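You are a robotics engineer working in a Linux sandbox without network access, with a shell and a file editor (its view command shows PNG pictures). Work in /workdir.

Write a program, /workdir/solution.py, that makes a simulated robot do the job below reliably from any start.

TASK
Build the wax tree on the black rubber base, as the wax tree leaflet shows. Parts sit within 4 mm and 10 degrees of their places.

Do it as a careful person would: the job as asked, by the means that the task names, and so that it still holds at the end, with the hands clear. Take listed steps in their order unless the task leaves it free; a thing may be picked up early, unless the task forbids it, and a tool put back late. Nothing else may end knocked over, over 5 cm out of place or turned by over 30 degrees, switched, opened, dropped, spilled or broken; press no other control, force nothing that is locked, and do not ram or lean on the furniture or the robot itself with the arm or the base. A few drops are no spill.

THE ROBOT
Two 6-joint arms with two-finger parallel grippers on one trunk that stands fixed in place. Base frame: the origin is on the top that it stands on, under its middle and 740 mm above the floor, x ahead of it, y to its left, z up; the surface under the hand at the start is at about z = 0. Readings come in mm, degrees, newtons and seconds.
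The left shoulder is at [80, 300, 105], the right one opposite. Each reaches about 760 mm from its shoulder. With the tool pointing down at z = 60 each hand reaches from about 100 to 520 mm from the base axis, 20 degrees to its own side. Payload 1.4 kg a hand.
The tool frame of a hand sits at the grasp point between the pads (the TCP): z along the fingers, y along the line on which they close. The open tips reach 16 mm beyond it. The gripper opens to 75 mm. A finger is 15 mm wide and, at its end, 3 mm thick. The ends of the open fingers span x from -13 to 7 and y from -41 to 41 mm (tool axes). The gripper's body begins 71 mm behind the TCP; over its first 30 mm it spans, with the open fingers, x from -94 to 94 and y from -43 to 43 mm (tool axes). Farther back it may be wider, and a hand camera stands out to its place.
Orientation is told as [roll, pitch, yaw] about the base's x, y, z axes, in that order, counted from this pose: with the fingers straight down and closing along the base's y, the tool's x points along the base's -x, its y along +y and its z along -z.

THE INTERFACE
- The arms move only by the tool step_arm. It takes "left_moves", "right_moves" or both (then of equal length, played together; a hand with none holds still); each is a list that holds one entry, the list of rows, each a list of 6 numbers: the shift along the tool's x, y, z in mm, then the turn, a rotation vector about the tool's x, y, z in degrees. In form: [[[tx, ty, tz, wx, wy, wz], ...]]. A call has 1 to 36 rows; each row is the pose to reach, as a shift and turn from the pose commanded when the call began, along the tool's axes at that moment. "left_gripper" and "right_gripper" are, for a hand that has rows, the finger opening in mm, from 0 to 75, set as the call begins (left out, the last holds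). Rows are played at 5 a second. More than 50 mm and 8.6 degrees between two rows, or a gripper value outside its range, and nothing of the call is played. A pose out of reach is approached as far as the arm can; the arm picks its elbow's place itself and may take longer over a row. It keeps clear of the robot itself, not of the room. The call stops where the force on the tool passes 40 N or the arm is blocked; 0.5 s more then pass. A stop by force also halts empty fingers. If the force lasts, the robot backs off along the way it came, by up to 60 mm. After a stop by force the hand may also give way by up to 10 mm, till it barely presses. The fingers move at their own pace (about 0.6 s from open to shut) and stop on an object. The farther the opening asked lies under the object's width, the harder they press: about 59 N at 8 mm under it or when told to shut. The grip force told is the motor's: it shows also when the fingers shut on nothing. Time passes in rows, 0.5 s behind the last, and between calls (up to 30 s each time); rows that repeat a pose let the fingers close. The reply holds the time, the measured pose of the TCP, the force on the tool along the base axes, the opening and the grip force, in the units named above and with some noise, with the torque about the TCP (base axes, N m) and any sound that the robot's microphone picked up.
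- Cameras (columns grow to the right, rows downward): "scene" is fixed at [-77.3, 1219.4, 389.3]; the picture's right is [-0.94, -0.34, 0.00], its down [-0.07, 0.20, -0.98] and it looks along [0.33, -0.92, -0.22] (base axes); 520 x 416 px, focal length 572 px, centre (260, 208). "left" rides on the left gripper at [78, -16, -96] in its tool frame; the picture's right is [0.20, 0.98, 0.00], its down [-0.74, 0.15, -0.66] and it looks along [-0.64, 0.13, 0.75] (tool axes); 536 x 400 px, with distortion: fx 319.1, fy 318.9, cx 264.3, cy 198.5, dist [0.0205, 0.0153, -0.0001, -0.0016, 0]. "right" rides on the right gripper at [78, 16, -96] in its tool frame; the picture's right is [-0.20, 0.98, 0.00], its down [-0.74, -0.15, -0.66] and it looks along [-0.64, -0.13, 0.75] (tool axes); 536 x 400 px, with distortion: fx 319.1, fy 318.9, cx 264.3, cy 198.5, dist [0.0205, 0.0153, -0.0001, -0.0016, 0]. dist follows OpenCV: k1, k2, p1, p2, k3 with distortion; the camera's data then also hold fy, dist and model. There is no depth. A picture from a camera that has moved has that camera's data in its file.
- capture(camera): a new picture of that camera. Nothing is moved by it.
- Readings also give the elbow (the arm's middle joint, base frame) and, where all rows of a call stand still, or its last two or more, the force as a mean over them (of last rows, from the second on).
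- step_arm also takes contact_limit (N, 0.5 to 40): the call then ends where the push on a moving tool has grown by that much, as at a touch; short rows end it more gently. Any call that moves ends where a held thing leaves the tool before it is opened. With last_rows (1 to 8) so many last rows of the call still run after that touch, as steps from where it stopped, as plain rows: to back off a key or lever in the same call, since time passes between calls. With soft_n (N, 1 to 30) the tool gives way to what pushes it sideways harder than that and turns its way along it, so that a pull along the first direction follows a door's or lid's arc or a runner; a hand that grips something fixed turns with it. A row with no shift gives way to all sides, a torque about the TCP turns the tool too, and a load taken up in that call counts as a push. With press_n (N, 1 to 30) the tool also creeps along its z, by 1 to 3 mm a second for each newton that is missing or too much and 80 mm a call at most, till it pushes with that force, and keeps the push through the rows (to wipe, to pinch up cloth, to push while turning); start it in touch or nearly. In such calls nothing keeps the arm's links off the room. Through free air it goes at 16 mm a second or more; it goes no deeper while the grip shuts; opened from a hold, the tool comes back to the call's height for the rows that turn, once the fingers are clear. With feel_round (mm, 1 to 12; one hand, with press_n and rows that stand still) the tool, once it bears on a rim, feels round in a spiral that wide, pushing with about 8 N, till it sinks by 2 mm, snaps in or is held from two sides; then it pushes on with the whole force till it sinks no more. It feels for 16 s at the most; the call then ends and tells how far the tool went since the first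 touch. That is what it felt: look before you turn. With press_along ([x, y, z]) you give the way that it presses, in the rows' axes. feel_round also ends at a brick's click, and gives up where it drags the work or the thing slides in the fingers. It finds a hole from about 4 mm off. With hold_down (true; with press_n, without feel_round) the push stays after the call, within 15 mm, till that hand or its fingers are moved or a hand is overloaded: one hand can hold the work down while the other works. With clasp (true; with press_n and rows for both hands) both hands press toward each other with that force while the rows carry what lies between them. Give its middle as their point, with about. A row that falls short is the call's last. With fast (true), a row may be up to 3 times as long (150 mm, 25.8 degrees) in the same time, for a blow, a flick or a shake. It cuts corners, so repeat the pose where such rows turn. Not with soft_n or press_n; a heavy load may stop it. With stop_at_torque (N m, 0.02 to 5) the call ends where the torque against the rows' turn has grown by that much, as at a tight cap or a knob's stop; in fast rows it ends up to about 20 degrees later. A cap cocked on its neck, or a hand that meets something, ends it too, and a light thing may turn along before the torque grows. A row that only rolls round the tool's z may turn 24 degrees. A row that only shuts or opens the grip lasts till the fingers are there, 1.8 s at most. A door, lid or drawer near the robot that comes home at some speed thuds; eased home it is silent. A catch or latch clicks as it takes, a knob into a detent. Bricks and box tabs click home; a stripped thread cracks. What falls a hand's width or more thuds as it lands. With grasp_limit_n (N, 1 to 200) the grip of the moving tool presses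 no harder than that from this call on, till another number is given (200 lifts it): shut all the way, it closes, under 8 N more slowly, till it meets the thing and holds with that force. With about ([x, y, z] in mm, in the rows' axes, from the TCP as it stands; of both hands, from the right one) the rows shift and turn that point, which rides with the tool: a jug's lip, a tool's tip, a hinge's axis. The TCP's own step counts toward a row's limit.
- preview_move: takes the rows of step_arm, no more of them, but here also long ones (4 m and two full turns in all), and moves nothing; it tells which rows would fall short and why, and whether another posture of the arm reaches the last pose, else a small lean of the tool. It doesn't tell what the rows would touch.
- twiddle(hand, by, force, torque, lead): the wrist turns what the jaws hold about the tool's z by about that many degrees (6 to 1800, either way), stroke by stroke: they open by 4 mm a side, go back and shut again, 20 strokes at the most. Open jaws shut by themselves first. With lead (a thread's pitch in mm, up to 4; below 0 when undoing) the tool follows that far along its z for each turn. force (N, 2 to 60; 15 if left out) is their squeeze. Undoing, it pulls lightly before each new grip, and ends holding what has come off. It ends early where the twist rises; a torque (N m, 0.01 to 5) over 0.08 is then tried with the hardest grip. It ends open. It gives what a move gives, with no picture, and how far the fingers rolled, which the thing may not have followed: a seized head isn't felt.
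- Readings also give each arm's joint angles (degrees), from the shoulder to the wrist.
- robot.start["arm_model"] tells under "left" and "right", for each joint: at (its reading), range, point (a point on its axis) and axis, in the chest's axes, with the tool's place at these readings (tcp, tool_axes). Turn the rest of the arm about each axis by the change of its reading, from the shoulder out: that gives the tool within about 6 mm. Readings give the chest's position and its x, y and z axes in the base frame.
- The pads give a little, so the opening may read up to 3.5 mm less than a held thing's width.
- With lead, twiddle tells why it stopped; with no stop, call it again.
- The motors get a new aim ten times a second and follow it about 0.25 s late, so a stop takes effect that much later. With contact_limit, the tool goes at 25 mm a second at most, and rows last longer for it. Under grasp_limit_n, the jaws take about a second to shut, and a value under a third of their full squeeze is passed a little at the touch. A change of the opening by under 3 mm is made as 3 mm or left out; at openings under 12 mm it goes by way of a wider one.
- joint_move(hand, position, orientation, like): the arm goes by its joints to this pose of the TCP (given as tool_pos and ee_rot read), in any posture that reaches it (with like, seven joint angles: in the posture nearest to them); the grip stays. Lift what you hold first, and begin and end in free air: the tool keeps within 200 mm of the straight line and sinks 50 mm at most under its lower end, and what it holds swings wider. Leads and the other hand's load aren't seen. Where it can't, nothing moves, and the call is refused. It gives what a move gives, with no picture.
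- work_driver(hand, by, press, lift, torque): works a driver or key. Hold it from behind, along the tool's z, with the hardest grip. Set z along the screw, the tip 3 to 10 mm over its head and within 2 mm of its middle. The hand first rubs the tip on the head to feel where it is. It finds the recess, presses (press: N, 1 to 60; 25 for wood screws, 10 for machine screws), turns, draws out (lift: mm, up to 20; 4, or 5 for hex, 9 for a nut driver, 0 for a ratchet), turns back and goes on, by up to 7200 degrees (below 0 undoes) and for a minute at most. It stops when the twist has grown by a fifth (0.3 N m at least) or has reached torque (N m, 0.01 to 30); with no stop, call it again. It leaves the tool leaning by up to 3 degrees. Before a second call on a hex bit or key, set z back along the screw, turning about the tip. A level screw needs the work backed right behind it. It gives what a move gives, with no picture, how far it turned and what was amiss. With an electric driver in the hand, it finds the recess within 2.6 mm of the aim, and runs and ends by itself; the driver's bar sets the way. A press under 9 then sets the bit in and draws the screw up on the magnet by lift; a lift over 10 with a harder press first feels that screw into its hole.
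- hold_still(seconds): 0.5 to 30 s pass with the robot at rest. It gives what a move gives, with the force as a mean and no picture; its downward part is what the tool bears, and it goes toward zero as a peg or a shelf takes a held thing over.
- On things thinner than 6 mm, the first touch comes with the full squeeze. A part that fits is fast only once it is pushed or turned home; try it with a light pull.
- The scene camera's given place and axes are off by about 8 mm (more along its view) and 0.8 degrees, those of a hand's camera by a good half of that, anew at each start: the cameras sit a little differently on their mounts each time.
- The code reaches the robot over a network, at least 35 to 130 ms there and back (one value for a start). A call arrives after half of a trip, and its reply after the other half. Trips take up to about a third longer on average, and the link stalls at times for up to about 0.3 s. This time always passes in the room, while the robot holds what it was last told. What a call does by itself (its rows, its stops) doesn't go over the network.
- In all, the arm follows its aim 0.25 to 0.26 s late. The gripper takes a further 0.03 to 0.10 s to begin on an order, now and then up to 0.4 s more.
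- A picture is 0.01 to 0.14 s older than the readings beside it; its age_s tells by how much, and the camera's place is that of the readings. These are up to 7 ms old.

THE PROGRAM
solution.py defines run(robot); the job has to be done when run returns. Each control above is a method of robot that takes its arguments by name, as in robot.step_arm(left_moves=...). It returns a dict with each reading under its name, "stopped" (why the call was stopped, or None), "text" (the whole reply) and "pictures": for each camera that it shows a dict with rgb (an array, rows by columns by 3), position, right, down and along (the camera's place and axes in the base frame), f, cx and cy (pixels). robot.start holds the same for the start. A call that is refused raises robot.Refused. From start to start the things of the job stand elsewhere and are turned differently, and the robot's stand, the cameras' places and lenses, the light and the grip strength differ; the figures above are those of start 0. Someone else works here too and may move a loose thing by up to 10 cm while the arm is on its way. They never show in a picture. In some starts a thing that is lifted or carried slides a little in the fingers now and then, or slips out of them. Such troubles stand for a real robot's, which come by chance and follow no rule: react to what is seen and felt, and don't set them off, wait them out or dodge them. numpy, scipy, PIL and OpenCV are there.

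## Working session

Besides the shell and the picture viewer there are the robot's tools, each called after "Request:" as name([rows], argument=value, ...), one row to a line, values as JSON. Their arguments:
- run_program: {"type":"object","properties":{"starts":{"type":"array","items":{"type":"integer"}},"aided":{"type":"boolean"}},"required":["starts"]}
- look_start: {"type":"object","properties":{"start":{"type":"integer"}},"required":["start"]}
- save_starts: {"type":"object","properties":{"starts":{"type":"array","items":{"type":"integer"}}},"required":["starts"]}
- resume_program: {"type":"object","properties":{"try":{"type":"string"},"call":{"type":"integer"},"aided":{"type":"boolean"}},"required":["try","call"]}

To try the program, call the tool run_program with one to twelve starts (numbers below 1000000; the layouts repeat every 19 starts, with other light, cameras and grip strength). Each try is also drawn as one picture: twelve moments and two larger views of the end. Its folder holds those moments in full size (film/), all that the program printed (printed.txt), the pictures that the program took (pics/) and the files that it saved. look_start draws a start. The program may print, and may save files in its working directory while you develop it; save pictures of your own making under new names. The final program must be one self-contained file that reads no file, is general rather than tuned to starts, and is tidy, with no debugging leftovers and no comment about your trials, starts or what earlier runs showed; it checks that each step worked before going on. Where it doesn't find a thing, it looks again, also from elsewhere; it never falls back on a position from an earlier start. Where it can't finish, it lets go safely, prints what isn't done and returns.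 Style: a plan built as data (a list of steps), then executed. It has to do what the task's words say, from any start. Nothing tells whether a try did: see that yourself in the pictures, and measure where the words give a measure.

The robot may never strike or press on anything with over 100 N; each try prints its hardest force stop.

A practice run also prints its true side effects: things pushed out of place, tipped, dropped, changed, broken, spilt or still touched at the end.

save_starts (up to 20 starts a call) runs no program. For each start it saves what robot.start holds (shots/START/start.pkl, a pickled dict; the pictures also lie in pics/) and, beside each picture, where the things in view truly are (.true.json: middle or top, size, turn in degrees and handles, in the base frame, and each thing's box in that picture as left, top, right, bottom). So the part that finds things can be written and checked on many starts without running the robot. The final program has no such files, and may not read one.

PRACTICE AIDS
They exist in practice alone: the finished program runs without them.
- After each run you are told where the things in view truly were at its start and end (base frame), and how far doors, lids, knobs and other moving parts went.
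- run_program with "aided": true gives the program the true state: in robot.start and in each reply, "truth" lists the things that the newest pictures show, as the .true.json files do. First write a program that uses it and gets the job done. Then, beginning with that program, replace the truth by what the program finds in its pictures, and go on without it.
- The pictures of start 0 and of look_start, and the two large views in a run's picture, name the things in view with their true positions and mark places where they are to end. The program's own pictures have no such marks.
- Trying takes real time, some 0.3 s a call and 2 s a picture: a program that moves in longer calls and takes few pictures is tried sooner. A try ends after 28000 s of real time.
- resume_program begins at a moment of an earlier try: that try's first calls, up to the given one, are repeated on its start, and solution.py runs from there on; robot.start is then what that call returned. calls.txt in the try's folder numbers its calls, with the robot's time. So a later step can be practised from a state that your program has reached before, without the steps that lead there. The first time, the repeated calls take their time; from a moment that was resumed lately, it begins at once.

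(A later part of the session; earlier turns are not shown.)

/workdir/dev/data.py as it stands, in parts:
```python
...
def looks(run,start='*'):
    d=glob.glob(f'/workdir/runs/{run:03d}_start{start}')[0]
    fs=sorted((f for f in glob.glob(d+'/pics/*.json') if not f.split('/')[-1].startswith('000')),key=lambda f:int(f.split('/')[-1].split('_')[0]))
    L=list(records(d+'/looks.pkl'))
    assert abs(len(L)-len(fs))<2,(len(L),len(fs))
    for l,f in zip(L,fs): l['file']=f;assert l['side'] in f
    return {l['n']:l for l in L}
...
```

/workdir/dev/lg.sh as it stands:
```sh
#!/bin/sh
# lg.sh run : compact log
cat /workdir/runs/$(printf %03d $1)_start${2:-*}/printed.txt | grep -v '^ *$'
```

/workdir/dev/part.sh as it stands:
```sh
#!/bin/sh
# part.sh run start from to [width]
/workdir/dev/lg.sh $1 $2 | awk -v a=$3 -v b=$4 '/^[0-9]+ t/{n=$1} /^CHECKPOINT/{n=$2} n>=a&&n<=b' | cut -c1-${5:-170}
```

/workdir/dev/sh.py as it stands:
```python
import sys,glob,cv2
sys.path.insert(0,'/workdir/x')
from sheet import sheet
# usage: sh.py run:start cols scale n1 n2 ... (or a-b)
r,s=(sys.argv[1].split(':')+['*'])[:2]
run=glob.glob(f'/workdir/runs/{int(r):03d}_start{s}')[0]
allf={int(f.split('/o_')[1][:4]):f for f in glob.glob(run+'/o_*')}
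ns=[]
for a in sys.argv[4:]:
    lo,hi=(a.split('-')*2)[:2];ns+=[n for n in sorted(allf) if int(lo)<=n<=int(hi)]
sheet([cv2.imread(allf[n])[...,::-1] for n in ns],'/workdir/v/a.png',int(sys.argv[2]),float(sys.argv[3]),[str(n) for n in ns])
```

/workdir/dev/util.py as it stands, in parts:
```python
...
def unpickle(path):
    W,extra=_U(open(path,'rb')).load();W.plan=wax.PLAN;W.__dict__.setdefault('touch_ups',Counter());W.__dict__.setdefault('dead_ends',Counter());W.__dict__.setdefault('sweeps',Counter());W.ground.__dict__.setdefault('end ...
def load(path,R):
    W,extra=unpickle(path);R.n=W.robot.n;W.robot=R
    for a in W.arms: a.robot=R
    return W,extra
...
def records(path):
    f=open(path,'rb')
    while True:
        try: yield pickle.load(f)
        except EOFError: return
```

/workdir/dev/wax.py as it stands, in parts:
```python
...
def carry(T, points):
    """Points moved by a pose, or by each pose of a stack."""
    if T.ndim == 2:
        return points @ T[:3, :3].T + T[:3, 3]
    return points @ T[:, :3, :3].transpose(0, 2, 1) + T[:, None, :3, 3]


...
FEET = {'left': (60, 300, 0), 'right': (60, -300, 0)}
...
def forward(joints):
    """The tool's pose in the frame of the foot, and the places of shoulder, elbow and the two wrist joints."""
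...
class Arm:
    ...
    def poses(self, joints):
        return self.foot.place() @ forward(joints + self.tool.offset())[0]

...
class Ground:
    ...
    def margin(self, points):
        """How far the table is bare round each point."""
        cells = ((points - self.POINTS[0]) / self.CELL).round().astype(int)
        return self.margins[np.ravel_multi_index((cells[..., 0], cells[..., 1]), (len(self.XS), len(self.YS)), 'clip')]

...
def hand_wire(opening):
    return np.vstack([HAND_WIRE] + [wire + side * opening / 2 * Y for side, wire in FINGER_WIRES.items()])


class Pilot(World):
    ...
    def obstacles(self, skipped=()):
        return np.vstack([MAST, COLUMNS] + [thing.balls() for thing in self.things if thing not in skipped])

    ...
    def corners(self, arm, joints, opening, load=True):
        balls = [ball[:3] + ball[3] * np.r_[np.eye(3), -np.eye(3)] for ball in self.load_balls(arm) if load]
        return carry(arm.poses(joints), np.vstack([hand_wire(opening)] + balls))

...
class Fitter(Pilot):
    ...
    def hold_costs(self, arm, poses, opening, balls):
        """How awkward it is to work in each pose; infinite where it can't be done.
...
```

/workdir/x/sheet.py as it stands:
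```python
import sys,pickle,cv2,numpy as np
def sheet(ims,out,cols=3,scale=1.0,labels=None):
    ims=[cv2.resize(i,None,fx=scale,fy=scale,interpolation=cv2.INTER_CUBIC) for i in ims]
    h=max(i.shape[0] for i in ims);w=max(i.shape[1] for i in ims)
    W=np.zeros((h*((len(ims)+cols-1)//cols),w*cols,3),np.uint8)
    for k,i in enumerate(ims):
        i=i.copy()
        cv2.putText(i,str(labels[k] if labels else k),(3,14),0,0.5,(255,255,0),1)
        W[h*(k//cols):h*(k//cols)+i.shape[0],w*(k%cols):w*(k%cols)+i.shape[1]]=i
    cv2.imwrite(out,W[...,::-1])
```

View /workdir/v/a.png

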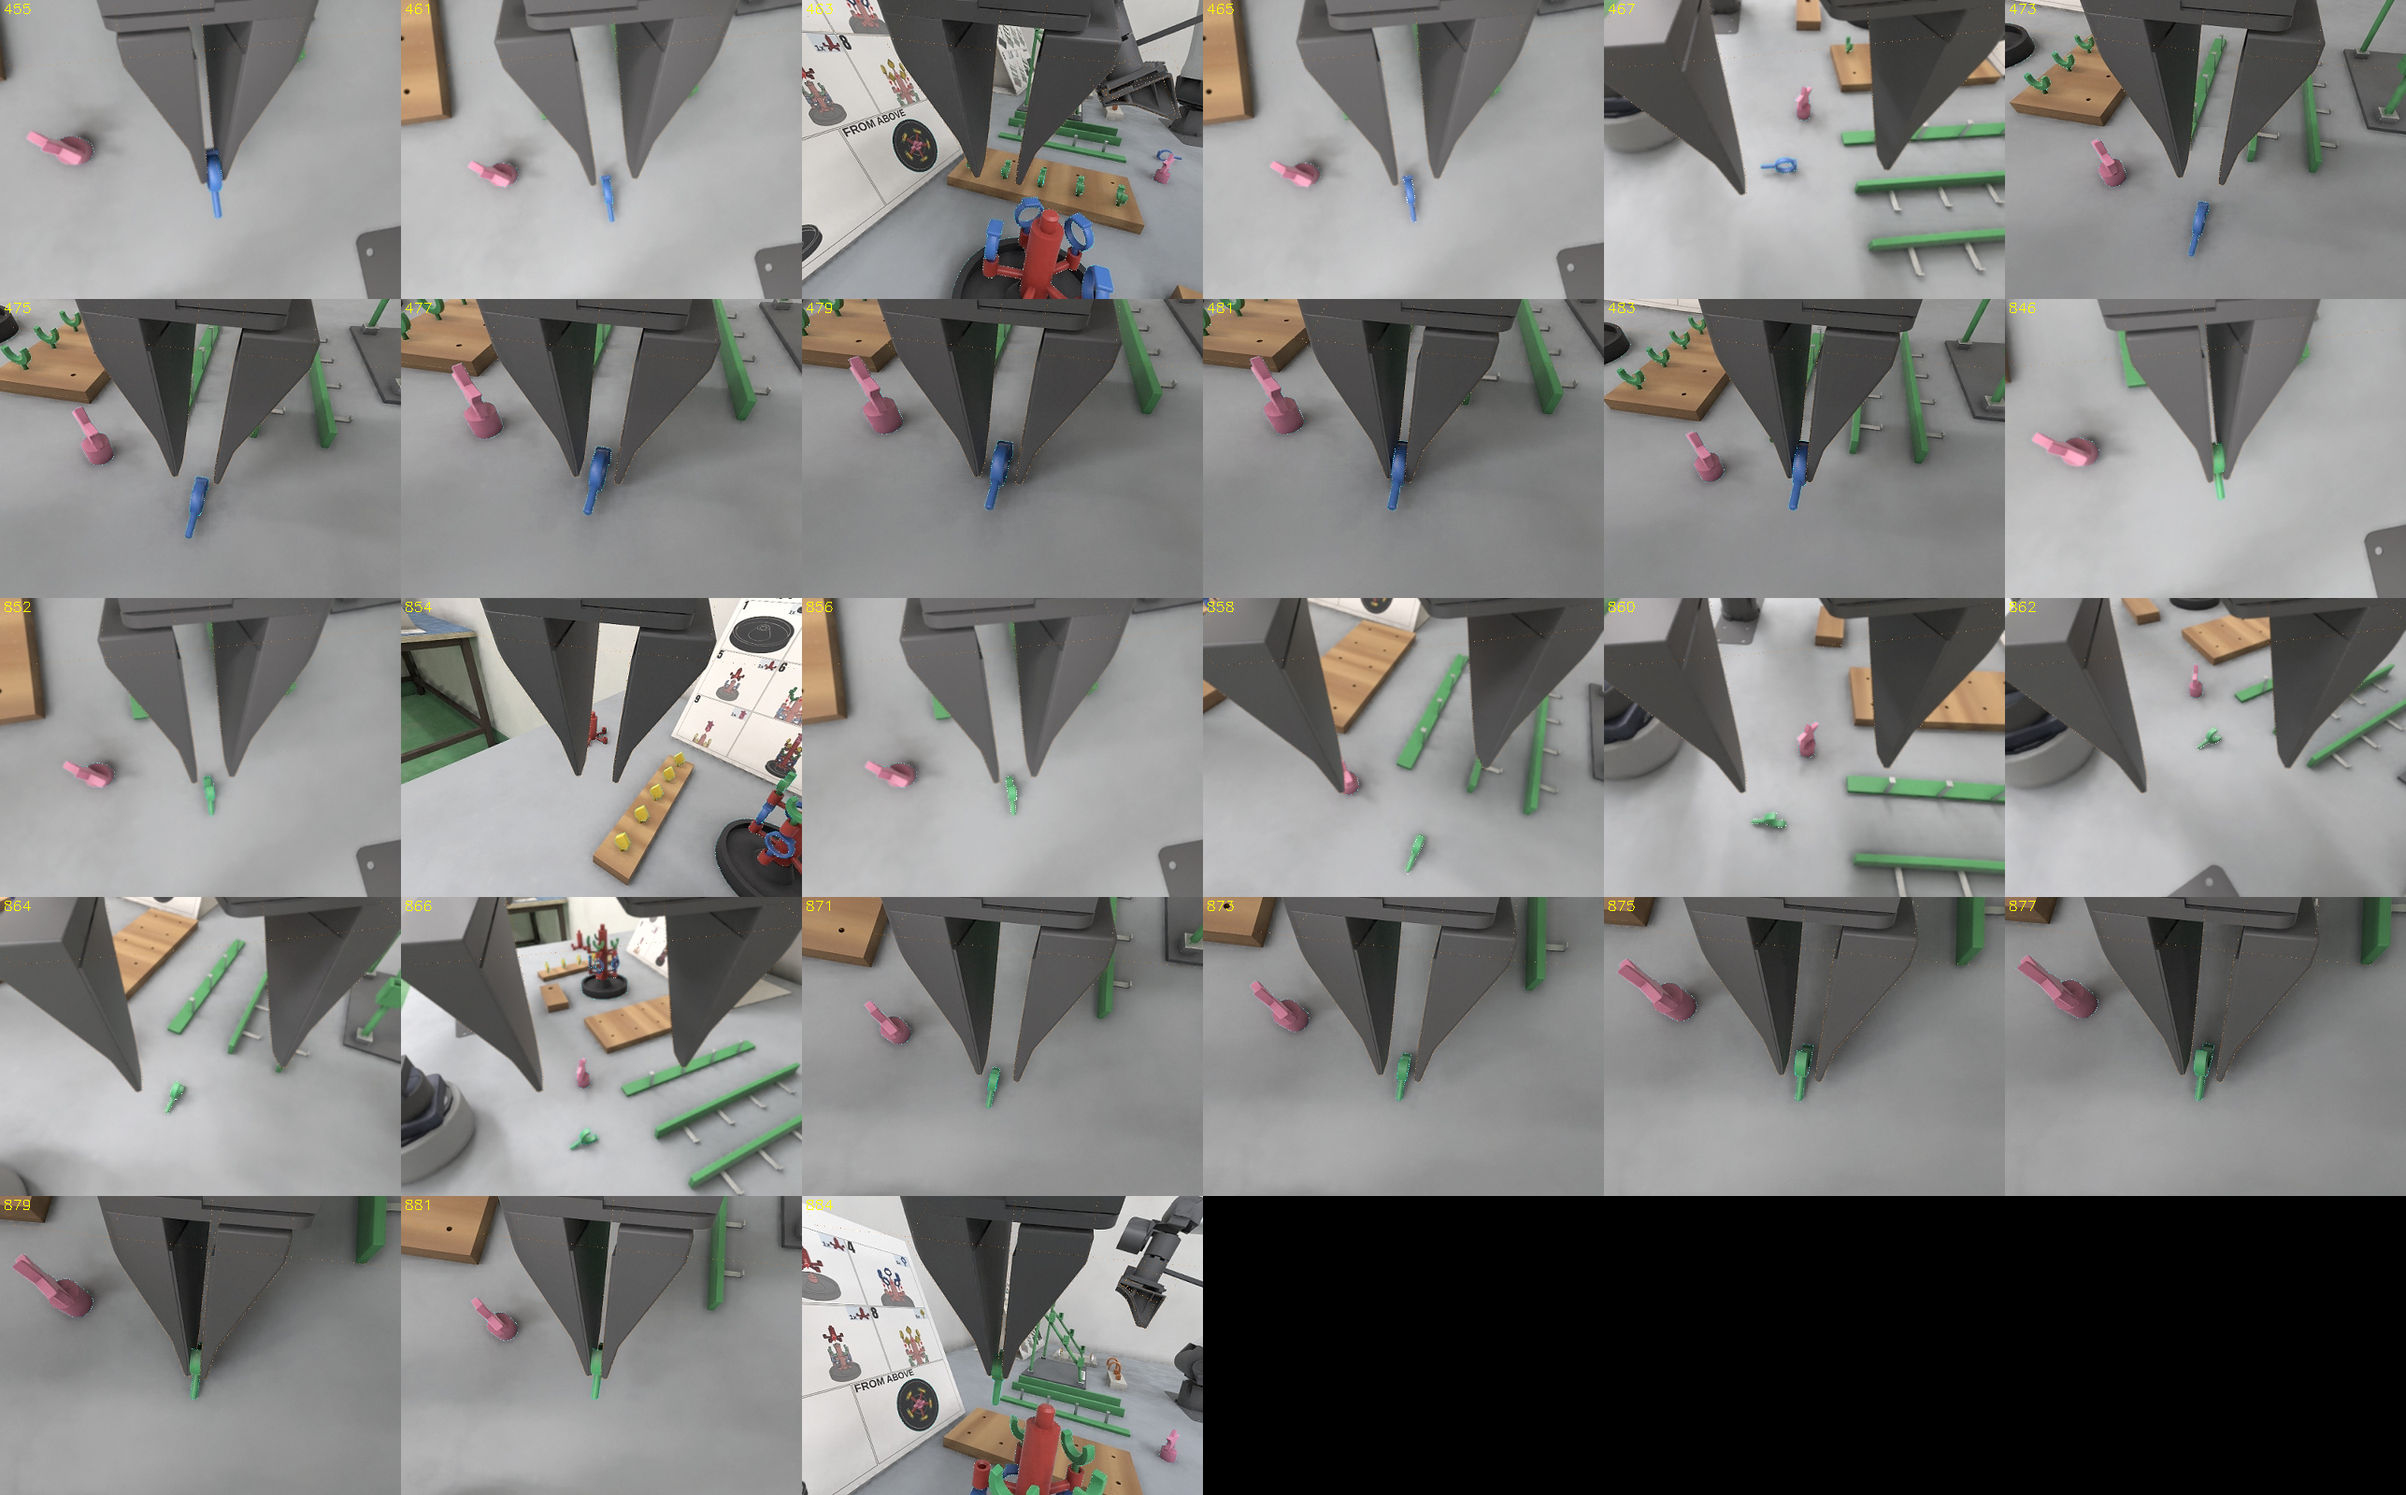

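```bash
cd /workdir && cat > dev/t67.py <<'EOF'
from util import *
last={}
for r in records('/workdir/runs/082_start142/looks.pkl'):
    b=[(np.round(t['centre']).tolist()) for t in r['truth'] or [] if 'bar' in t['name']]
    if b and 240<r['n']<480: print(r['n'],r['side'],b)
EOF
cd dev; python t67.py; cd ..; OMP_NUM_THREADS=1 python dev/sh.py 82:142 5 0.45 284-286 439-455; sh dev/part.sh 82 142 286 455 130 | grep 'glide right'
```

```text
      glide right [  0. -42. 110.  84.  -0.  -0.] err [ 0.34 -0.2   0.03 -0.11 -0.31  0.37] [ 174. -298.  217.] F [-0.6  0.1 -1. ]
      glide right [ 61. -28. 110.  84.   0.   0.] err [-0.06  0.22 -0.11  0.36  0.7  -0.89] [ 124. -171.  187.] F [ 0.1  0.7 -0.5]
      glide right [ 41.  22.  92.  33.  33. -42.] err [ 0.01 -0.01 -0.31  0.2  -0.33  0.11] [362.  55.  91.] F [-0.9  0.7  0.6]
      glide right [ 32.  13. 101.  35.  48. -50.] err [-0.03  0.47 -0.27  0.52 -0.46 -0.19] [353.   2. 119.] F [-0.1  0.6  0. ]
      glide right [ 32.  13. 101.  35.  48. -50.] err [-0.02  0.5  -0.27  0.19  0.12 -0.13] [352.   4. 120.] F [1.3 0.4 0.3]
      glide right [ 78. -28. 110.  84.   0.   0.] err [-0.12 -0.06  0.12 -0.19  0.43 -0.48] [  85. -156.  185.] F [-0.3 -0.4  0.3]
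      glide right [  0. -43. 110.  84.  -0.   0.] err [ 0.05 -0.1   0.28  0.11 -0.93  1.13] [ 172. -299.  214.] F [ 0.2 -0.3 -0.8]
      glide right [ -0. -28. 110.  84.   0.   0.] err [-0.    0.21  0.09 -0.19 -0.22  0.2 ] [ 202. -298.  186.] F [-0.4  0.2 -0.8]
      glide right [  0. -43. 110.  84.  -1.   1.] err [ 0.56 -0.11 -0.28  0.21 -0.14  0.18] [ 171. -298.  215.] F [-0.5 -0.5  0.5]
      glide right [ 54. -28. 110.  84.   0.   0.] err [ 0.    0.16 -0.1  -0.1   0.19 -0.37] [ 140. -179.  187.] F [-0.4  0.2  0.3]
      glide right [ 54.  10. 109.   6.   0.   0.] err [ 0.27 -0.27  0.1  -0.15 -0.18  0.89] [335.  92. 123.] F [-0.4 -1.  -0.4]
      glide right [ 46.  13. 101.  29.  30. -37.] err [-0.06 -0.22  0.1  -0.36 -0.1   0.39] [317.  54. 105.] F [-1.6 -0.4  0. ]
      glide right [ 46.  15. 107.  22.  30. -37.] err [ 0.03 -0.28  0.27 -0.11  0.04  0.04] [314.  54.  71.] F [-0.2 -0.5 -0.5]
      glide right [ 46.  18. 111.  16.  30. -37.] err [ 0.06  0.04 -0.23  0.36 -0.04  0.11] [315.  55.  42.] F [ 0.3  0.9 -0.2]
      glide right [ 46.  14. 102.  28.  30. -38.] err [-0.01  0.63 -0.21  0.14  0.06 -0.1 ] [315.  55.  91.] F [0.3 0.6 0.3]
      glide right [43. 17. 84. 77. 27. -4.] err [ 0.05 -0.05 -0.05 -0.23 -0.02 -0.3 ] [237. -29. 143.] F [-0.4  0.3 -1. ]
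      glide right [ 40.  26. 103.  82.  24.  30.] err [ 0.11  0.01  0.07  0.46  0.   -0.26] [171. -87.  64.] F [-1.   0.   0.6]
      glide right [ 40.  31. 107.  74.  25.  30.] err [ 0.16 -1.49 -0.86  2.61 -0.13  0.02] [169. -88.  35.] F [-1.1 -1.1  7.9]
      glide right [ 38.  30. 100.  82.  24.  28.] err [ 0.1  -0.09  0.05  0.08  0.04 -0.16] [184. -87.  56.] F [ 0.3 -0.7  0.1]
      glide right [ 38.  22. 100.  85.  24.  28.] err [-0.03 -0.04  0.04  0.17 -0.04 -0.08] [183. -88.  92.] F [-0.3  0.   0.4]
```

View /workdir/v/a.png

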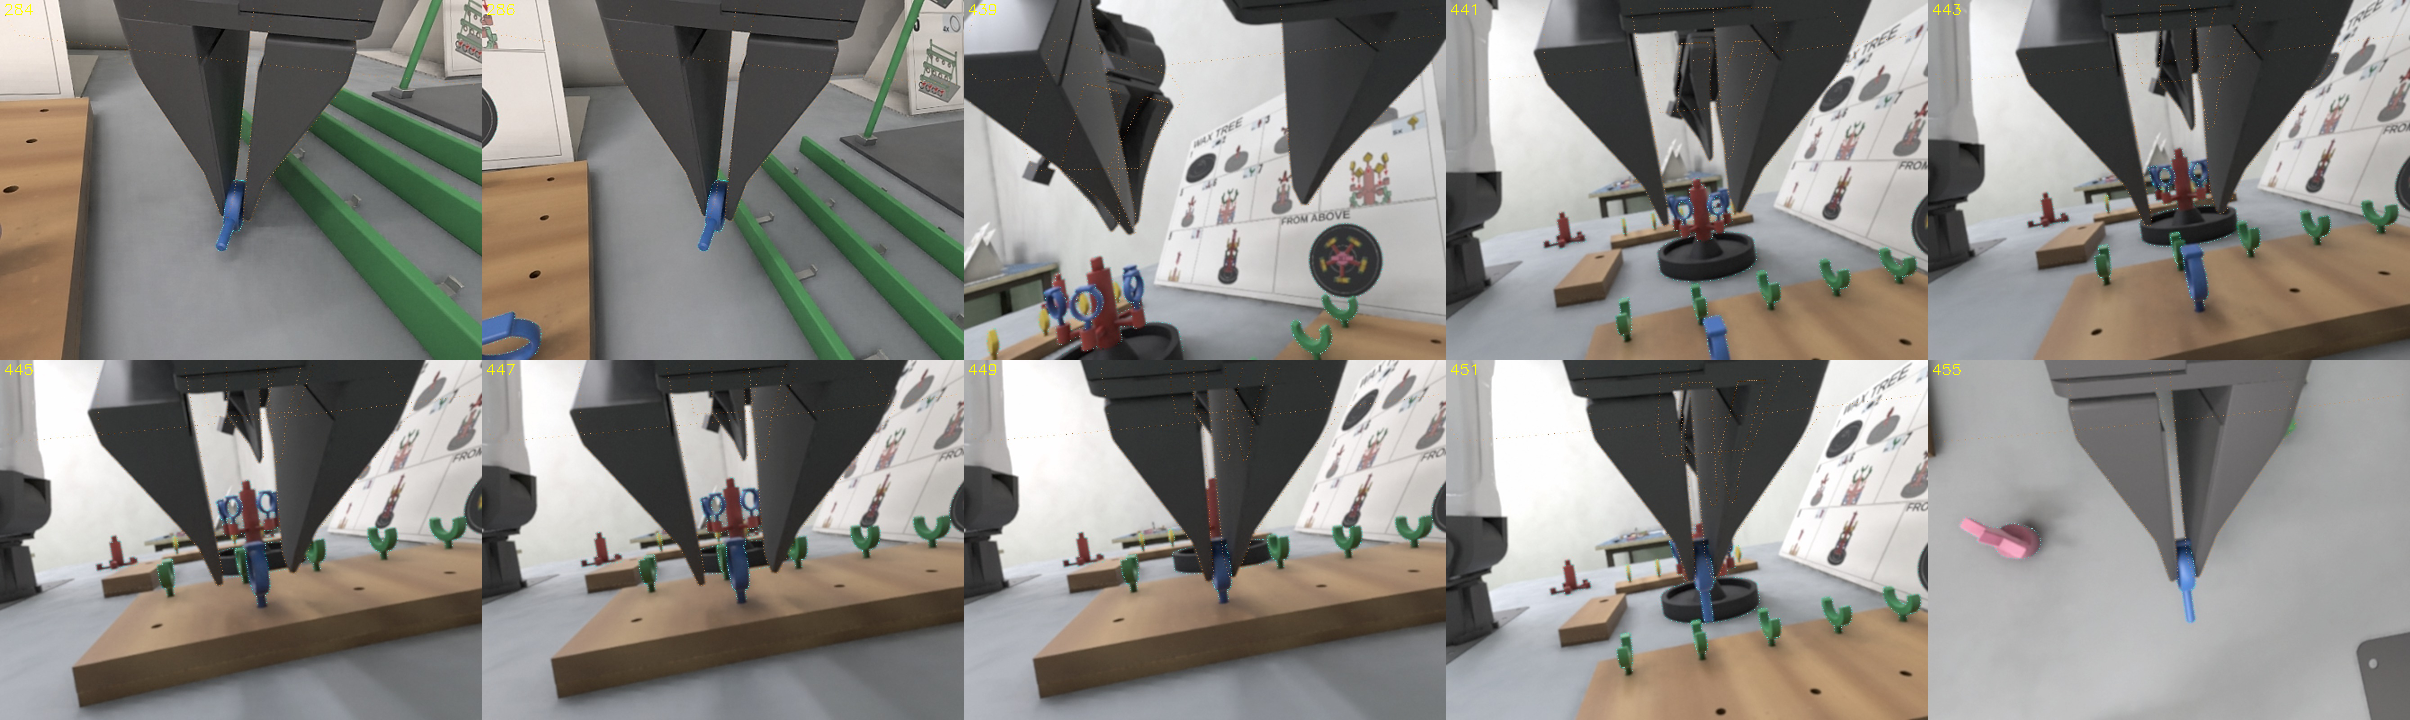

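```bash
cd /workdir && python - <<'EOF'
import json,glob,collections
seen={}
for f in glob.glob('shots/*/pics/*.true.json')+glob.glob('shots/*/*.true.json'):
    d=json.load(open(f))
    for t in (d if isinstance(d,list) else d.get('things',[])):
        seen.setdefault(t['name'],t)
for k,t in seen.items(): print({a:b for a,b in t.items() if a!='box'})
EOF
cat > dev/t68.py <<'EOF'
from util import *
import glob
W,_=unpickle('/workdir/runs/082_start142/ck_467.pkl');a=W.arms[1]
for q,e in (([40,31,107,74,25,30],[0.16,-1.49,-0.86,2.61,-0.13,0.02]),([28,52,68,83,31,49],[0.06,-1.05,-0.7,0.89,0.01,0])):
  for j in (np.array(q,float),np.array(q)+e):
    c=W.corners(a,j[None],7.5,False)[0];w=hand_wire(7.5)
    i=np.where(w[:,2]<-40,c[:,2],999).argmin();print(a.poses(j)[:3,3],c[i],w[i],W.ground.margin(c[i]),W.hold_costs(a,a.poses(j)[None],19.5,W.obstacles(W.things)))
# contacts in all runs
for f in sorted(glob.glob('/workdir/runs/0[78]*/moves.pkl')):
    for m in records(f):
        if m['tag']=='glide' and m['F'][2]>5.5:
            T=forward(m['q1'])[0];w=hand_wire(15);c=carry(T,w);i=np.where(w[:,2]<-40,c[:,2],999).argmin()
            print(f[14:26],m['n'],m['side'],m['held'],m['F'],(T[:3,3]+FEET[m['side']]).round(),'tips',c[w[:,2]>10,2].min().round(),w[i],(c[i]+FEET[m['side']]).round())
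EOF
cd dev; python t68.py
```

```text
{'name': 'rubber sprue base', 'centre': [374.0, -38.0, 13.0], 'size': [110.0, 110.0, 26.0], 'yaw': -166.0, 'tilt': 0, 'foot_top_z': [0.0, 26.0]}
{'name': 'wax sprue button', 'centre': [156.0, -22.0, 21.0], 'size': [19.0, 19.0, 41.0], 'yaw': -140.0, 'tilt': 0, 'foot_top_z': [0.0, 41.0]}
{'name': 'wax runner wheel', 'centre': [168.0, 272.0, 29.0], 'size': [68.0, 66.0, 57.0], 'yaw': -138.0, 'tilt': 0, 'foot_top_z': [0.0, 57.0]}
{'name': 'wax ring pattern', 'centre': [391.0, -255.0, 24.0], 'size': [21.0, 8.0, 38.0], 'yaw': -82.0, 'tilt': 0, 'foot_top_z': [5.0, 43.0]}
{'name': 'wax crescent pattern', 'centre': [383.0, -206.0, 20.0], 'size': [22.0, 6.0, 30.0], 'yaw': -82.0, 'tilt': 0, 'foot_top_z': [5.0, 35.0]}
{'name': 'wax drop pattern', 'centre': [169.0, 88.0, 24.0], 'size': [17.0, 6.0, 37.0], 'yaw': -92.0, 'tilt': 0, 'foot_top_z': [5.0, 42.0]}
{'name': 'wax star pattern', 'centre': [270.0, 8.0, 24.0], 'size': [32.0, 19.0, 47.0], 'yaw': -104.0, 'tilt': 0, 'foot_top_z': [0.0, 47.0]}
{'name': 'pronged bar', 'centre': [350.0, -374.0, 9.0], 'size': [231.0, 28.0, 18.0], 'yaw': 0.0, 'tilt': 0, 'foot_top_z': [0.0, 18.0]}
{'name': 'wide pattern board', 'centre': [296.0, -244.0, 7.0], 'size': [100.0, 230.0, 14.0], 'yaw': -82.0, 'tilt': 0, 'foot_top_z': [0.0, 14.0]}
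{'name': 'narrow pattern board', 'centre': [260.0, 85.0, 7.0], 'size': [44.0, 230.0, 14.0], 'yaw': -92.0, 'tilt': 0, 'foot_top_z': [0.0, 14.0]}
{'name': 'wax tree leaflet', 'centre': [599.0, -83.0, 133.0], 'size': [420.0, 193.0, 265.0], 'yaw': -88.0, 'tilt': 0, 'foot_top_z': [0.0, 265.0]}
{'name': 'copper hook', 'centre': [238.0, -330.0, 38.0], 'size': [12.0, 35.0, 66.0], 'yaw': -90.0, 'tilt': 3, 'foot_top_z': [4.0, 72.0]}
[167.3  -87.42  24.71] [ 283.06 -144.85   18.77] [-94. -56. -69.] 28.0 [13.04]
[165.91 -88.05  37.3 ] [ 281.86 -145.09   31.36] [-94. -56. -69.] 28.7876 [4.26]
[328.94 -24.61  24.38] [457.83 -35.3   21.79] [-94.  56. -69.] 28.0 [19.1]
[329.99 -23.53  34.11] [378.18 -78.88  33.  ] [-56.38 -23.45 -40.74] 41.575195 [20.17]
070_start142 83 left None [-3.   1.5  6.3] [268. 176.  21.] tips 6.0 [-94. -56. -69.] [141. 195.  14.]
074_start156 413 left None [-3.2  0.6  5.6] [214. 525.  30.] tips 15.0 [-94.  56. -69.] [ 85. 526.  14.]
076_start158 285 right ring [-1.3 -0.6  7.4] [165. -73.  33.] tips 17.0 [-94. -56. -69.] [ 278. -136.   29.]
076_start160 763 right crescent [0.  0.2 6.1] [172. -69.  38.] tips 23.0 [-94.  56. -69.] [291. -20.  30.]
076_start161 775 right crescent [-1.5 -2.1  5.7] [174. 105.  33.] tips 17.0 [-94. -56. -69.] [250.   0.  29.]
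076_start162 850 right crescent [-3.8 -4.4 14.9] [168. -98.  37.] tips 22.0 [-94. -56. -69.] [ 175. -227.   27.]
076_start166 859 right None [ 2.4 -1.1  5.9] [ 111. -126.   21.] tips 4.0 [-56.38  27.2  -40.74] [176. -97.  42.]
076_start166 1330 right None [0.7 1.7 7.1] [ 184. -349.   33.] tips 16.0 [-94. -56. -69.] [ 311. -330.   29.]
076_start169 351 right ring [-2.4 -2.8 11.2] [ 285. -141.   36.] tips 21.0 [-94.  56. -69.] [ 156. -128.   31.]
076_start169 700 right crescent [ 0.2 -1.5 10.4] [ 189. -160.   29.] tips 14.0 [-94.  56. -69.] [ 295. -235.   26.]
079_start173 1411 left None [-1.3  0.3  6.1] [171. 501.  20.] tips 3.0 [  6.4  -27.75 -42.2 ] [201. 522.  56.]
082_start142 455 right ring [-1.1 -1.1  7.9] [171. -91.  38.] tips 23.0 [-94. -56. -69.] [ 289. -143.   29.]
082_start142 846 right crescent [ 0.3  1.6 10.5] [168. -91.  36.] tips 20.0 [-94. -56. -69.] [ 286. -144.   30.]
082_start170 257 right ring [ 1.2 -1.7  9.4] [143.  61.  42.] tips 26.0 [-94. -56. -69.] [211. -49.  34.]
082_start170 1233 left drop [-0.6  1.   9.3] [144.  81.  25.] tips 9.0 [-56.38  27.2  -40.74] [193. 138.  25.]
082_start170 1249 left None [-0.4  1.6  6. ] [142.  84.  27.] tips 11.0 [-94.  56. -69.] [218. 188.  25.]
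082_start172 1059 left drop [-0.5  0.3  6.2] [311. 269.  19.] tips 3.0 [-56.38  27.2  -40.74] [299. 195.  21.]
082_start173 416 left ring [-1.5 -1.4  7. ] [276. 284.  21.] tips 5.0 [-56.38  27.2  -40.74] [218. 331.  26.]
082_start173 790 right crescent [ 0.2 -0.9  7.9] [163. -10.  35.] tips 20.0 [-94.  56. -69.] [281.  42.  31.]
082_start174 389 right ring [1.4 1.3 5.7] [ 163. -133.   39.] tips 24.0 [-94.  56. -69.] [232. -23.  34.]
082_start174 779 right crescent [ 0.8 -0.1 11.1] [ 174. -389.   38.] tips 21.0 [-94. -56. -69.] [ 277. -312.   24.]
082_start176 397 right ring [-4.2  1.1 16.7] [ 162. -516.   48.] tips 33.0 [-94.  56. -69.] [ 169. -388.   28.]
082_start178 703 right crescent [ 2.1 -1.  15.5] [ 200. -498.   57.] tips 39.0 [  9. -56. -58.] [ 125. -529.   61.]
082_start178 713 right crescent [-1.2 -0.1  7.5] [ 175. -491.   36.] tips 18.0 [  9. -56. -58.] [ 100. -522.   33.]
082_start178 723 right crescent [-1.2  1.3  7.1] [ 174. -488.   38.] tips 21.0 [  9. -56. -58.] [  98. -516.   30.]
082_start178 733 right crescent [-4.  -0.5 15.3] [ 179. -487.   49.] tips 30.0 [  9. -56. -58.] [ 105. -519.   59.]
082_start178 758 right None [1.4 0.5 6.8] [ 213. -476.   25.] tips 9.0 [  6.4   27.75 -42.2 ] [ 240. -464.   66.]
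082_start178 914 right None [ 0.6 -0.1 15.8] [ 106. -536.   44.] tips 28.0 [-56.38  27.2  -40.74] [ 177. -557.   57.]
082_start178 925 right None [ 0.7 -0.3 16.8] [ 106. -536.   43.] tips 27.0 [-56.38  27.2  -40.74] [ 176. -557.   57.]
082_start178 967 right crescent [-3.   0.8 16.1] [ 169. -514.   40.] tips 25.0 [-56.38 -27.2  -40.74] [ 119. -553.   79.]
082_start178 1207 left None [-0.1 -0.5 10.8] [274. 200.  31.] tips 13.0 [  6.4  -27.75 -42.2 ] [282. 160.  61.]
082_start180 297 right ring [ 0.7 -0.6  6.3] [ 170. -119.   31.] tips 15.0 [-94. -56. -69.] [ 289. -171.   21.]
```

```bash
cd /workdir && grep -E '^TREE|^PICK|STRAIGHT|moved|Trying' runs/082_start175/printed.txt | sed -n 8,75p | cut -c1-130; echo; grep -E '^TREE|^PICK|STRAIGHT|moved' runs/082_start178/printed.txt | sed -n 16,80p | cut -c1-130
python - <<'EOF'
import json,glob,collections
rows=set()
for d in glob.glob('shots/*'):
    T=[t for f in glob.glob(d+'/pics/*.true.json')+glob.glob(d+'/*.true.json') for t in (lambda x:x if isinstance(x,list) else x.get('things',[]))(json.load(open(f)))]
    b=[t for t in T if 'sprue base' in t['name']]
    if not b: continue
    for t in T:
        if 'wax' not in t['name'] and 'board' not in t['name'] and 'sprue' not in t['name']: rows.add((t['name'],t['centre'][0],t['centre'][1]-b[0]['centre'][1],b[0]['centre'][1]))
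for r in sorted(rows): print(r)
EOF
```

```text
PICK 133 left wheel(323.5,499.8,0.0 y11 l0.1 e2 m0) width 19 tilt 25
TREE bu -0/0 | wh +1/0
TREE bu -0/0 | wh +1/0
PICK 173 left ring(434.1,60.5,5.1 y99 l0.5 e5 m0) width 6 tilt 25
TREE bu +0/0 | wh -1/0 | ri -0/1
PICK 215 left ring(388.5,53.4,5.0 y99 l0.4 e8 m0) width 6 tilt 25
TREE bu +0/0 | wh -2/0 | ri +1/0 -12/8
PICK 259 right ring(342.8,45.9,5.0 y99 l0.2 e8 m0) width 6 tilt 50
Trying again: dropped on purpose.
TREE bu -0/0 | wh -1/0 | ri +1/0 -12/8
PICK 288 left ring(151.3,-36.2,10.1 y-149 l89.3 e2 m0) width 6 tilt 53
Trying again: the ring sits badly in the hand.
TREE bu -0/0 | wh -1/0 | ri +1/0 -12/8
TREE bu -0/0 | wh -2/0 | ri +1/0 +17/3 -12/7
PICK 341 left ring(297.7,38.6,4.9 y99 l0.0 e9 m0) width 6 tilt 25
TREE bu +0/0 | wh +2/0 | ri +1/4 +0/1 +15/0 -8/7
PICK 384 left ring(252.6,31.4,4.9 y99 l0.3 e7 m0) width 6 tilt 45
Trying again: the ring sits badly in the hand.
TREE bu +0/0 | wh +2/0 | ri +1/4 +0/1 +15/0 -8/7
TREE bu -0/0 | wh +2/0 | ri +1/4 +2/6 +20/6 -2/4 -7/8
STRAIGHTEN 426 ring [ 0.43 -0.36  7.92 -6.54]
PICK 426 left ring(362.0,264.5,41.1 y-164 l7.8 e12 m0) width 6 tilt 6
STRAIGHTENED 439 ring [ 0.39 -0.33  7.83 -4.98]
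TREE bu +0/0 | wh -1/0 | ri +1/4 +2/6 +20/7 -2/6 -5/8
STRAIGHTEN 439 ring [ 0.43 -0.27  6.63 19.98]
PICK 439 left ring(400.2,219.3,41.2 y-101 l6.8 e8 m0) width 6 tilt 18
STRAIGHTENED 447 ring [ 0.57 -0.77  7.16 22.23]
Trying again: the left arm does not reach that far.
TREE bu +0/2 | wh +1/2 | ri +4/5 +2/4 +29/6(b1.0 h-2.2) +5/4 -11/2
STRAIGHTEN 454 ring [  0.3   -0.03   2.5  -11.33]
PICK 454 left ring(359.9,263.5,42.0 y-165 l2.2 e14 m0) width 6 tilt 36
STRAIGHTENED 478 ring [ 0.28 -0.83  4.75  0.15]
TREE bu +0/0 | wh +2/0 | ri +6/7 +1/5 +28/1 +2/7 +0/5
STRAIGHTEN 478 ring [ 0.55 -0.43  0.51 27.93]
PICK 478 left ring(401.5,220.9,41.1 y-90 l0.5 e11 m0) width 6 tilt 15
STRAIGHTENED 499 ring [ 0.27 -0.55  0.77  5.04]
TREE bu -0/0 | wh +0/0 | ri +6/8 -5/7 +5/1 +4/7 -5/6
STRAIGHTEN 499 ring [ 0.75 -0.35  8.22  6.03]
PICK 499 left ring(343.0,233.5,41.1 y101 l8.1 e19 m0) width 6 tilt 7
STRAIGHTENED 510 ring [ 0.71 -0.59  6.61  1.68]
TREE bu +0/0 | wh +1/0 | ri +2/7 -8/7 -4/7 +13/7 -11/5
STRAIGHTEN 510 ring [ 0.53 -0.47  7.31 -7.97]
PICK 510 left ring(367.1,205.0,41.2 y160 l7.4 e17 m0) width 6 tilt 47
STRAIGHTENED 533 ring [ 0.47 -0.12  6.64 -1.1 ]
TREE bu -0/0 | wh +2/0 | ri -0/7 -1/7 -4/7 +12/9 -12/1
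STRAIGHTEN 533 ring [  0.38  -0.85   1.44 -11.6 ]
PICK 533 left ring(360.7,264.0,40.5 y-167 l1.5 e18 m0) width 6 tilt 1
STRAIGHTENED 552 ring [ 0.67 -0.09  6.84 -2.  ]
TREE bu +0/0 | wh +2/0 | ri +8/7 +3/5 -4/7 +12/2 -2/7
STRAIGHTEN 552 ring [ 0.3  -0.47  6.77  8.36]
PICK 552 left ring(343.7,231.3,40.7 y107 l6.7 e21 m0) width 6 tilt 27
STRAIGHTENED 571 ring [ 0.08 -0.41  6.8  -1.23]
TREE bu +0/0 | wh +2/0 | ri -1/7 +3/7 -4/8 +12/1 -4/0
STRAIGHTEN 571 ring [ 0.36 -0.45  1.27 12.5 ]
PICK 571 left ring(395.6,258.0,40.9 y147 l1.4 e15 m0) width 6 tilt 11
STRAIGHTENED 594 ring [ 1.01 -0.67  0.99  0.44]
TREE bu -0/0 | wh +3/1 | ri -11/7 +12/7 -5/4 +0/1 -3/0
STRAIGHTEN 594 ring [ 0.57 -0.2   6.98 11.62]
PICK 594 left ring(369.6,206.4,41.1 y-177 l7.2 e18 m0) width 6 tilt 6
STRAIGHTENED 610 ring [ 0.51 -0.15  6.93  1.07]
Trying again: the left hand does not come to rest at its goal.
TREE bu -0/3 | wh +3/3 | ri +5/8 +1/7 +3/7 -12/7 +37/6
STRAIGHTEN 615 ring [ 0.66 -0.73  5.91 36.76]
PICK 615 left ring(356.4,262.4,40.8 y-110 l5.9 e21 m0) width 6 tilt -6
STRAIGHTENED 631 ring [ 0.45 -2.24  8.    9.87]
Trying again: the left hand does not come to rest at its goal.
TREE bu +0/4 | wh +2/3(b2.1 h-1.1) | ri +4/6(b1.4 h1.7) -6/7 +10/7 -4/8 +10/8(b0.4 h-1.6)
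STRAIGHTEN 636 ring [ 0.33  0.05  7.15 10.32]

TREE bu -0/0 | wh +1/0 | ri +1/0 +2/3 +1/0
PICK 280 right ring(288.1,-116.5,5.0 y106 l0.3 e12 m0) width 6 tilt 25
TREE bu -0/0 | wh +1/0 | ri +2/2 +1/0 +2/4 +1/0
PICK 342 right ring(332.2,-103.8,5.1 y106 l0.4 e11 m0) width 6 tilt 45
TREE bu -0/0 | wh +1/0 | ri +2/1 +1/0 +2/4 +1/0
PICK 372 right ring(317.1,-188.6,7.5 y155 l81.0 e2 m0) width 7.539884828814884 tilt 81
TREE bu -0/0 | wh +2/0 | ri +2/1 +1/0 +2/4 +1/0
PICK 397 right ring(210.7,-213.3,2.1 y103 l82.0 e2 m0) width 22 tilt 54
TREE bu -0/0 | wh +2/0 | ri +6/0 +2/1 +0/0 +3/0 +1/0
TREE bu -0/0 | wh +2/0 | ri +6/0 +2/1 +0/0 +3/0 +1/0
PICK 440 left wheel(409.1,82.5,-0.0 y23 l0.1 e15 m0) width 19 tilt 25
TREE bu +0/0 | wh -3/0 | ri +6/1 +2/1 +1/0 +3/0 +1/0 | wh +1/0
TREE bu +0/0 | wh -3/0 | ri +6/1 +2/1 +1/0 +3/0 +1/0 | wh +1/0
PICK 477 right crescent(362.7,-43.2,4.9 y106 l0.3 e13 m0) width 6 tilt 30
TREE bu -0/0 | wh +3/0 | ri +6/0 +2/1 +1/0 +3/0 +1/0 | wh +2/0 | cr -1/7
PICK 542 right crescent(318.3,-55.8,5.0 y106 l0.3 e11 m0) width 6 tilt 30
TREE bu -0/0 | wh +2/0 | ri +6/0 +2/1 +0/0 +3/0 +1/0 | wh +2/0 | cr -1/1 -1/7
PICK 586 right crescent(274.0,-68.6,5.0 y106 l0.4 e16 m0) width 6 tilt 30
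TREE bu -0/0 | wh -0/0 | ri +6/0 +2/1 +0/0 +3/0 +1/0 | wh +2/0 | cr -1/0 -0/0 -1/7
PICK 625 left crescent(185.8,-93.6,4.9 y106 l0.2 e11 m0) width 6 tilt 30
TREE bu +0/0 | wh -1/0 | ri +6/0 +2/1 +0/0 +3/0 +1/0 | wh +2/0 | cr -1/0 -0/0 +3/0 -1/7
PICK 672 right crescent(230.0,-81.1,4.9 y106 l0.3 e15 m0) width 6 tilt 45
TREE bu -0/0 | wh +0/0 | ri +6/0 +2/1 +0/0 +3/0 +1/0 | wh +2/0 | cr -1/0 -0/0 +3/0 -1/7
TREE bu -0/0 | wh +0/0 | ri +6/0 +2/1 +0/0 +3/0 +1/0 | wh +2/0 | cr -1/0 -0/0 +3/0 -1/7
TREE bu -0/0 | wh +0/0 | ri +6/0 +2/1 +0/0 +3/0 +1/0 | wh +2/0 | cr -1/0 -0/0 +3/0 -1/7
TREE bu -0/0 | wh +0/0 | ri +6/0 +2/1 +0/0 +3/0 +1/0 | wh +2/0 | cr -1/0 -0/0 +3/0 -1/7
TREE bu -0/0 | wh +0/0 | ri +6/0 +2/1 +0/0 +3/0 +1/0 | wh +2/0 | cr -1/0 -0/0 +3/0 -1/7
TREE bu -0/0 | wh +0/0 | ri +6/0 +2/1 +0/0 +3/0 +1/0 | wh +2/0 | cr -1/0 -0/0 +3/0 -1/7
PICK 753 right crescent(191.8,-457.4,2.4 y48 l90.6 e2 m0) width 22.068742025016178 tilt 91
TREE bu -0/1 | wh +0/0 | ri +6/0 +2/1 +0/0 +3/0 +1/0 | wh +2/0 | cr -1/0 -0/0 +3/0 -1/7
PICK 778 right crescent(190.7,-456.3,3.6 y49 l88.5 e3 m0) width 22.913055013988185 tilt 114
TREE bu -0/1 | wh +0/0 | ri +6/0 +2/1 +0/0 +3/0 +1/0 | wh +2/0 | cr -1/0 -0/0 +3/0 -1/7
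PICK 801 left crescent(290.1,35.6,86.7 y-8 l0.3 e18 m0) width 6 tilt 40
TREE bu +0/0 | wh -2/0 | ri +5/7 -5/7 -13/9 +5/7 -13/8 | wh +7/0 | cr +13/8 +0/6 -13/6 +1/7
STRAIGHTEN 843 wheel [ 0.23 -0.43  0.11  7.02]
PICK 843 left wheel(294.6,68.7,83.5 y40 l0.1 e22 m0) width 19 tilt 25
STRAIGHTENED 882 wheel [0.11 0.   0.48 4.83]
TREE bu -0/0 | wh -2/0 | ri +5/7 -5/7 -14/8 +4/8 -13/8 | wh +5/0 | cr +13/5 -5/7 -10/1 -6/6
STRAIGHTEN 882 wheel [0.11 0.   0.48 4.83]
PICK 882 left wheel(294.9,68.3,84.0 y34 l0.6 e23 m0) width 19 tilt 30
STRAIGHTENED 908 wheel [ 0.25 -0.32  0.18  0.74]
TREE bu -0/0 | wh -2/0 | ri +5/7 -4/8 -14/8 +4/8 -13/8 | wh +1/0 | cr +14/4 -6/10 -10/0 -4/3
PICK 908 right crescent(80.7,-505.8,2.9 y49 l90.3 e5 m0) width 23 tilt 64
TREE bu -0/0 | wh -2/0 | ri +5/7 -4/8 -14/8 +4/8 -13/8 | wh +1/0 | cr +14/4 -6/10 -10/0 -4/3
PICK 921 right crescent(79.1,-504.9,4.3 y49 l90.1 e6 m0) width 23 tilt 64
TREE bu -0/0 | wh -2/0 | ri +5/7 -4/8 -14/8 +4/8 -13/8 | wh +1/0 | cr +14/4 -6/10 -10/0 -4/3
PICK 943 right crescent(78.7,-504.6,4.9 y49 l89.3 e6 m0) width 27.207392695367105 tilt 89
TREE bu -0/0 | wh -2/0 | ri +5/7 -4/8 -14/8 +4/8 -13/8 | wh +1/0 | cr +14/4 -6/9 -10/0 -4/3
TREE bu -0/0 | wh -2/0 | ri +5/7 -4/8 -14/8 +4/8 -13/8 | wh +1/0 | cr +14/4 -6/9 -10/0 -4/3
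PICK 984 right crescent(3.0,-505.9,2.8 y19 l87.9 e7 m0) width 23 tilt 62
TREE bu -0/0 | wh -2/0 | ri +5/8 -4/8 -13/8 +4/8 -13/8 | wh +1/0 | cr +1/1 +14/0 -5/9 -10/0 -4/3
STRAIGHTEN 1034 crescent [ 0.22 -0.32  0.32 13.76]
PICK 1034 left crescent(323.4,56.0,86.6 y80 l0.4 e25 m0) width 6 tilt 40
STRAIGHTENED 1057 crescent [ 0.25 -0.33  0.54 -0.17]
TREE bu -0/0 | wh -2/0 | ri +5/8 -4/8 -13/8 +4/8 -13/8 | wh +3/1 | cr +0/1 -0/1 -5/5 -10/0 -4/0
STRAIGHTEN 1057 crescent [  0.42  -0.4    0.36 -10.22]
PICK 1057 left crescent(280.1,94.8,86.6 y-159 l0.5 e23 m0) width 6 tilt 35
STRAIGHTENED 1077 crescent [ 0.17 -0.09  0.27 -1.38]
TREE bu +0/0 | wh -2/0 | ri +5/8 -4/8 -13/8 +4/8 -13/8 | wh +2/0 | cr +0/0 +0/1 -5/5 -1/0 -4/0
TREE bu +0/0 | wh -2/0 | ri +5/8 -4/8 -13/8 +4/8 -13/8 | wh +2/0 | cr +0/0 +0/1 -5/5 -1/0 -4/0
PICK 1077 left wheel(492.9,360.6,-0.0 y-5 l0.0 e3 m0) width 19 tilt 30
TREE bu -0/0 | wh -1/0 | ri +5/8 -4/8 -14/8 +4/8 -13/8 | wh +2/0 | cr +1/0 +0/0 -5/6 -1/0 -4/0 | wh -2/0
TREE bu -0/0 | wh -1/0 | ri +5/8 -4/8 -14/8 +4/8 -13/8 | wh +2/0 | cr +1/0 +0/0 -5/6 -1/0 -4/0 | wh -2/0
PICK 1128 left drop(272.3,220.2,5.0 y79 l0.4 e14 m0) width 6 tilt 40
TREE bu -0/0 | wh -1/0 | ri +5/8 -4/8 -14/8 +4/8 -13/8 | wh +2/0 | cr +1/0 +0/0 -5/6 -1/0 -4/0 | wh -1/0 | dr +1/5
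('copper hook', 238.0, -560.0, 230.0)
('pronged bar', 350.0, -448.0, -38.0)
('pronged bar', 350.0, -392.0, -38.0)
('pronged bar', 350.0, -336.0, -38.0)
```

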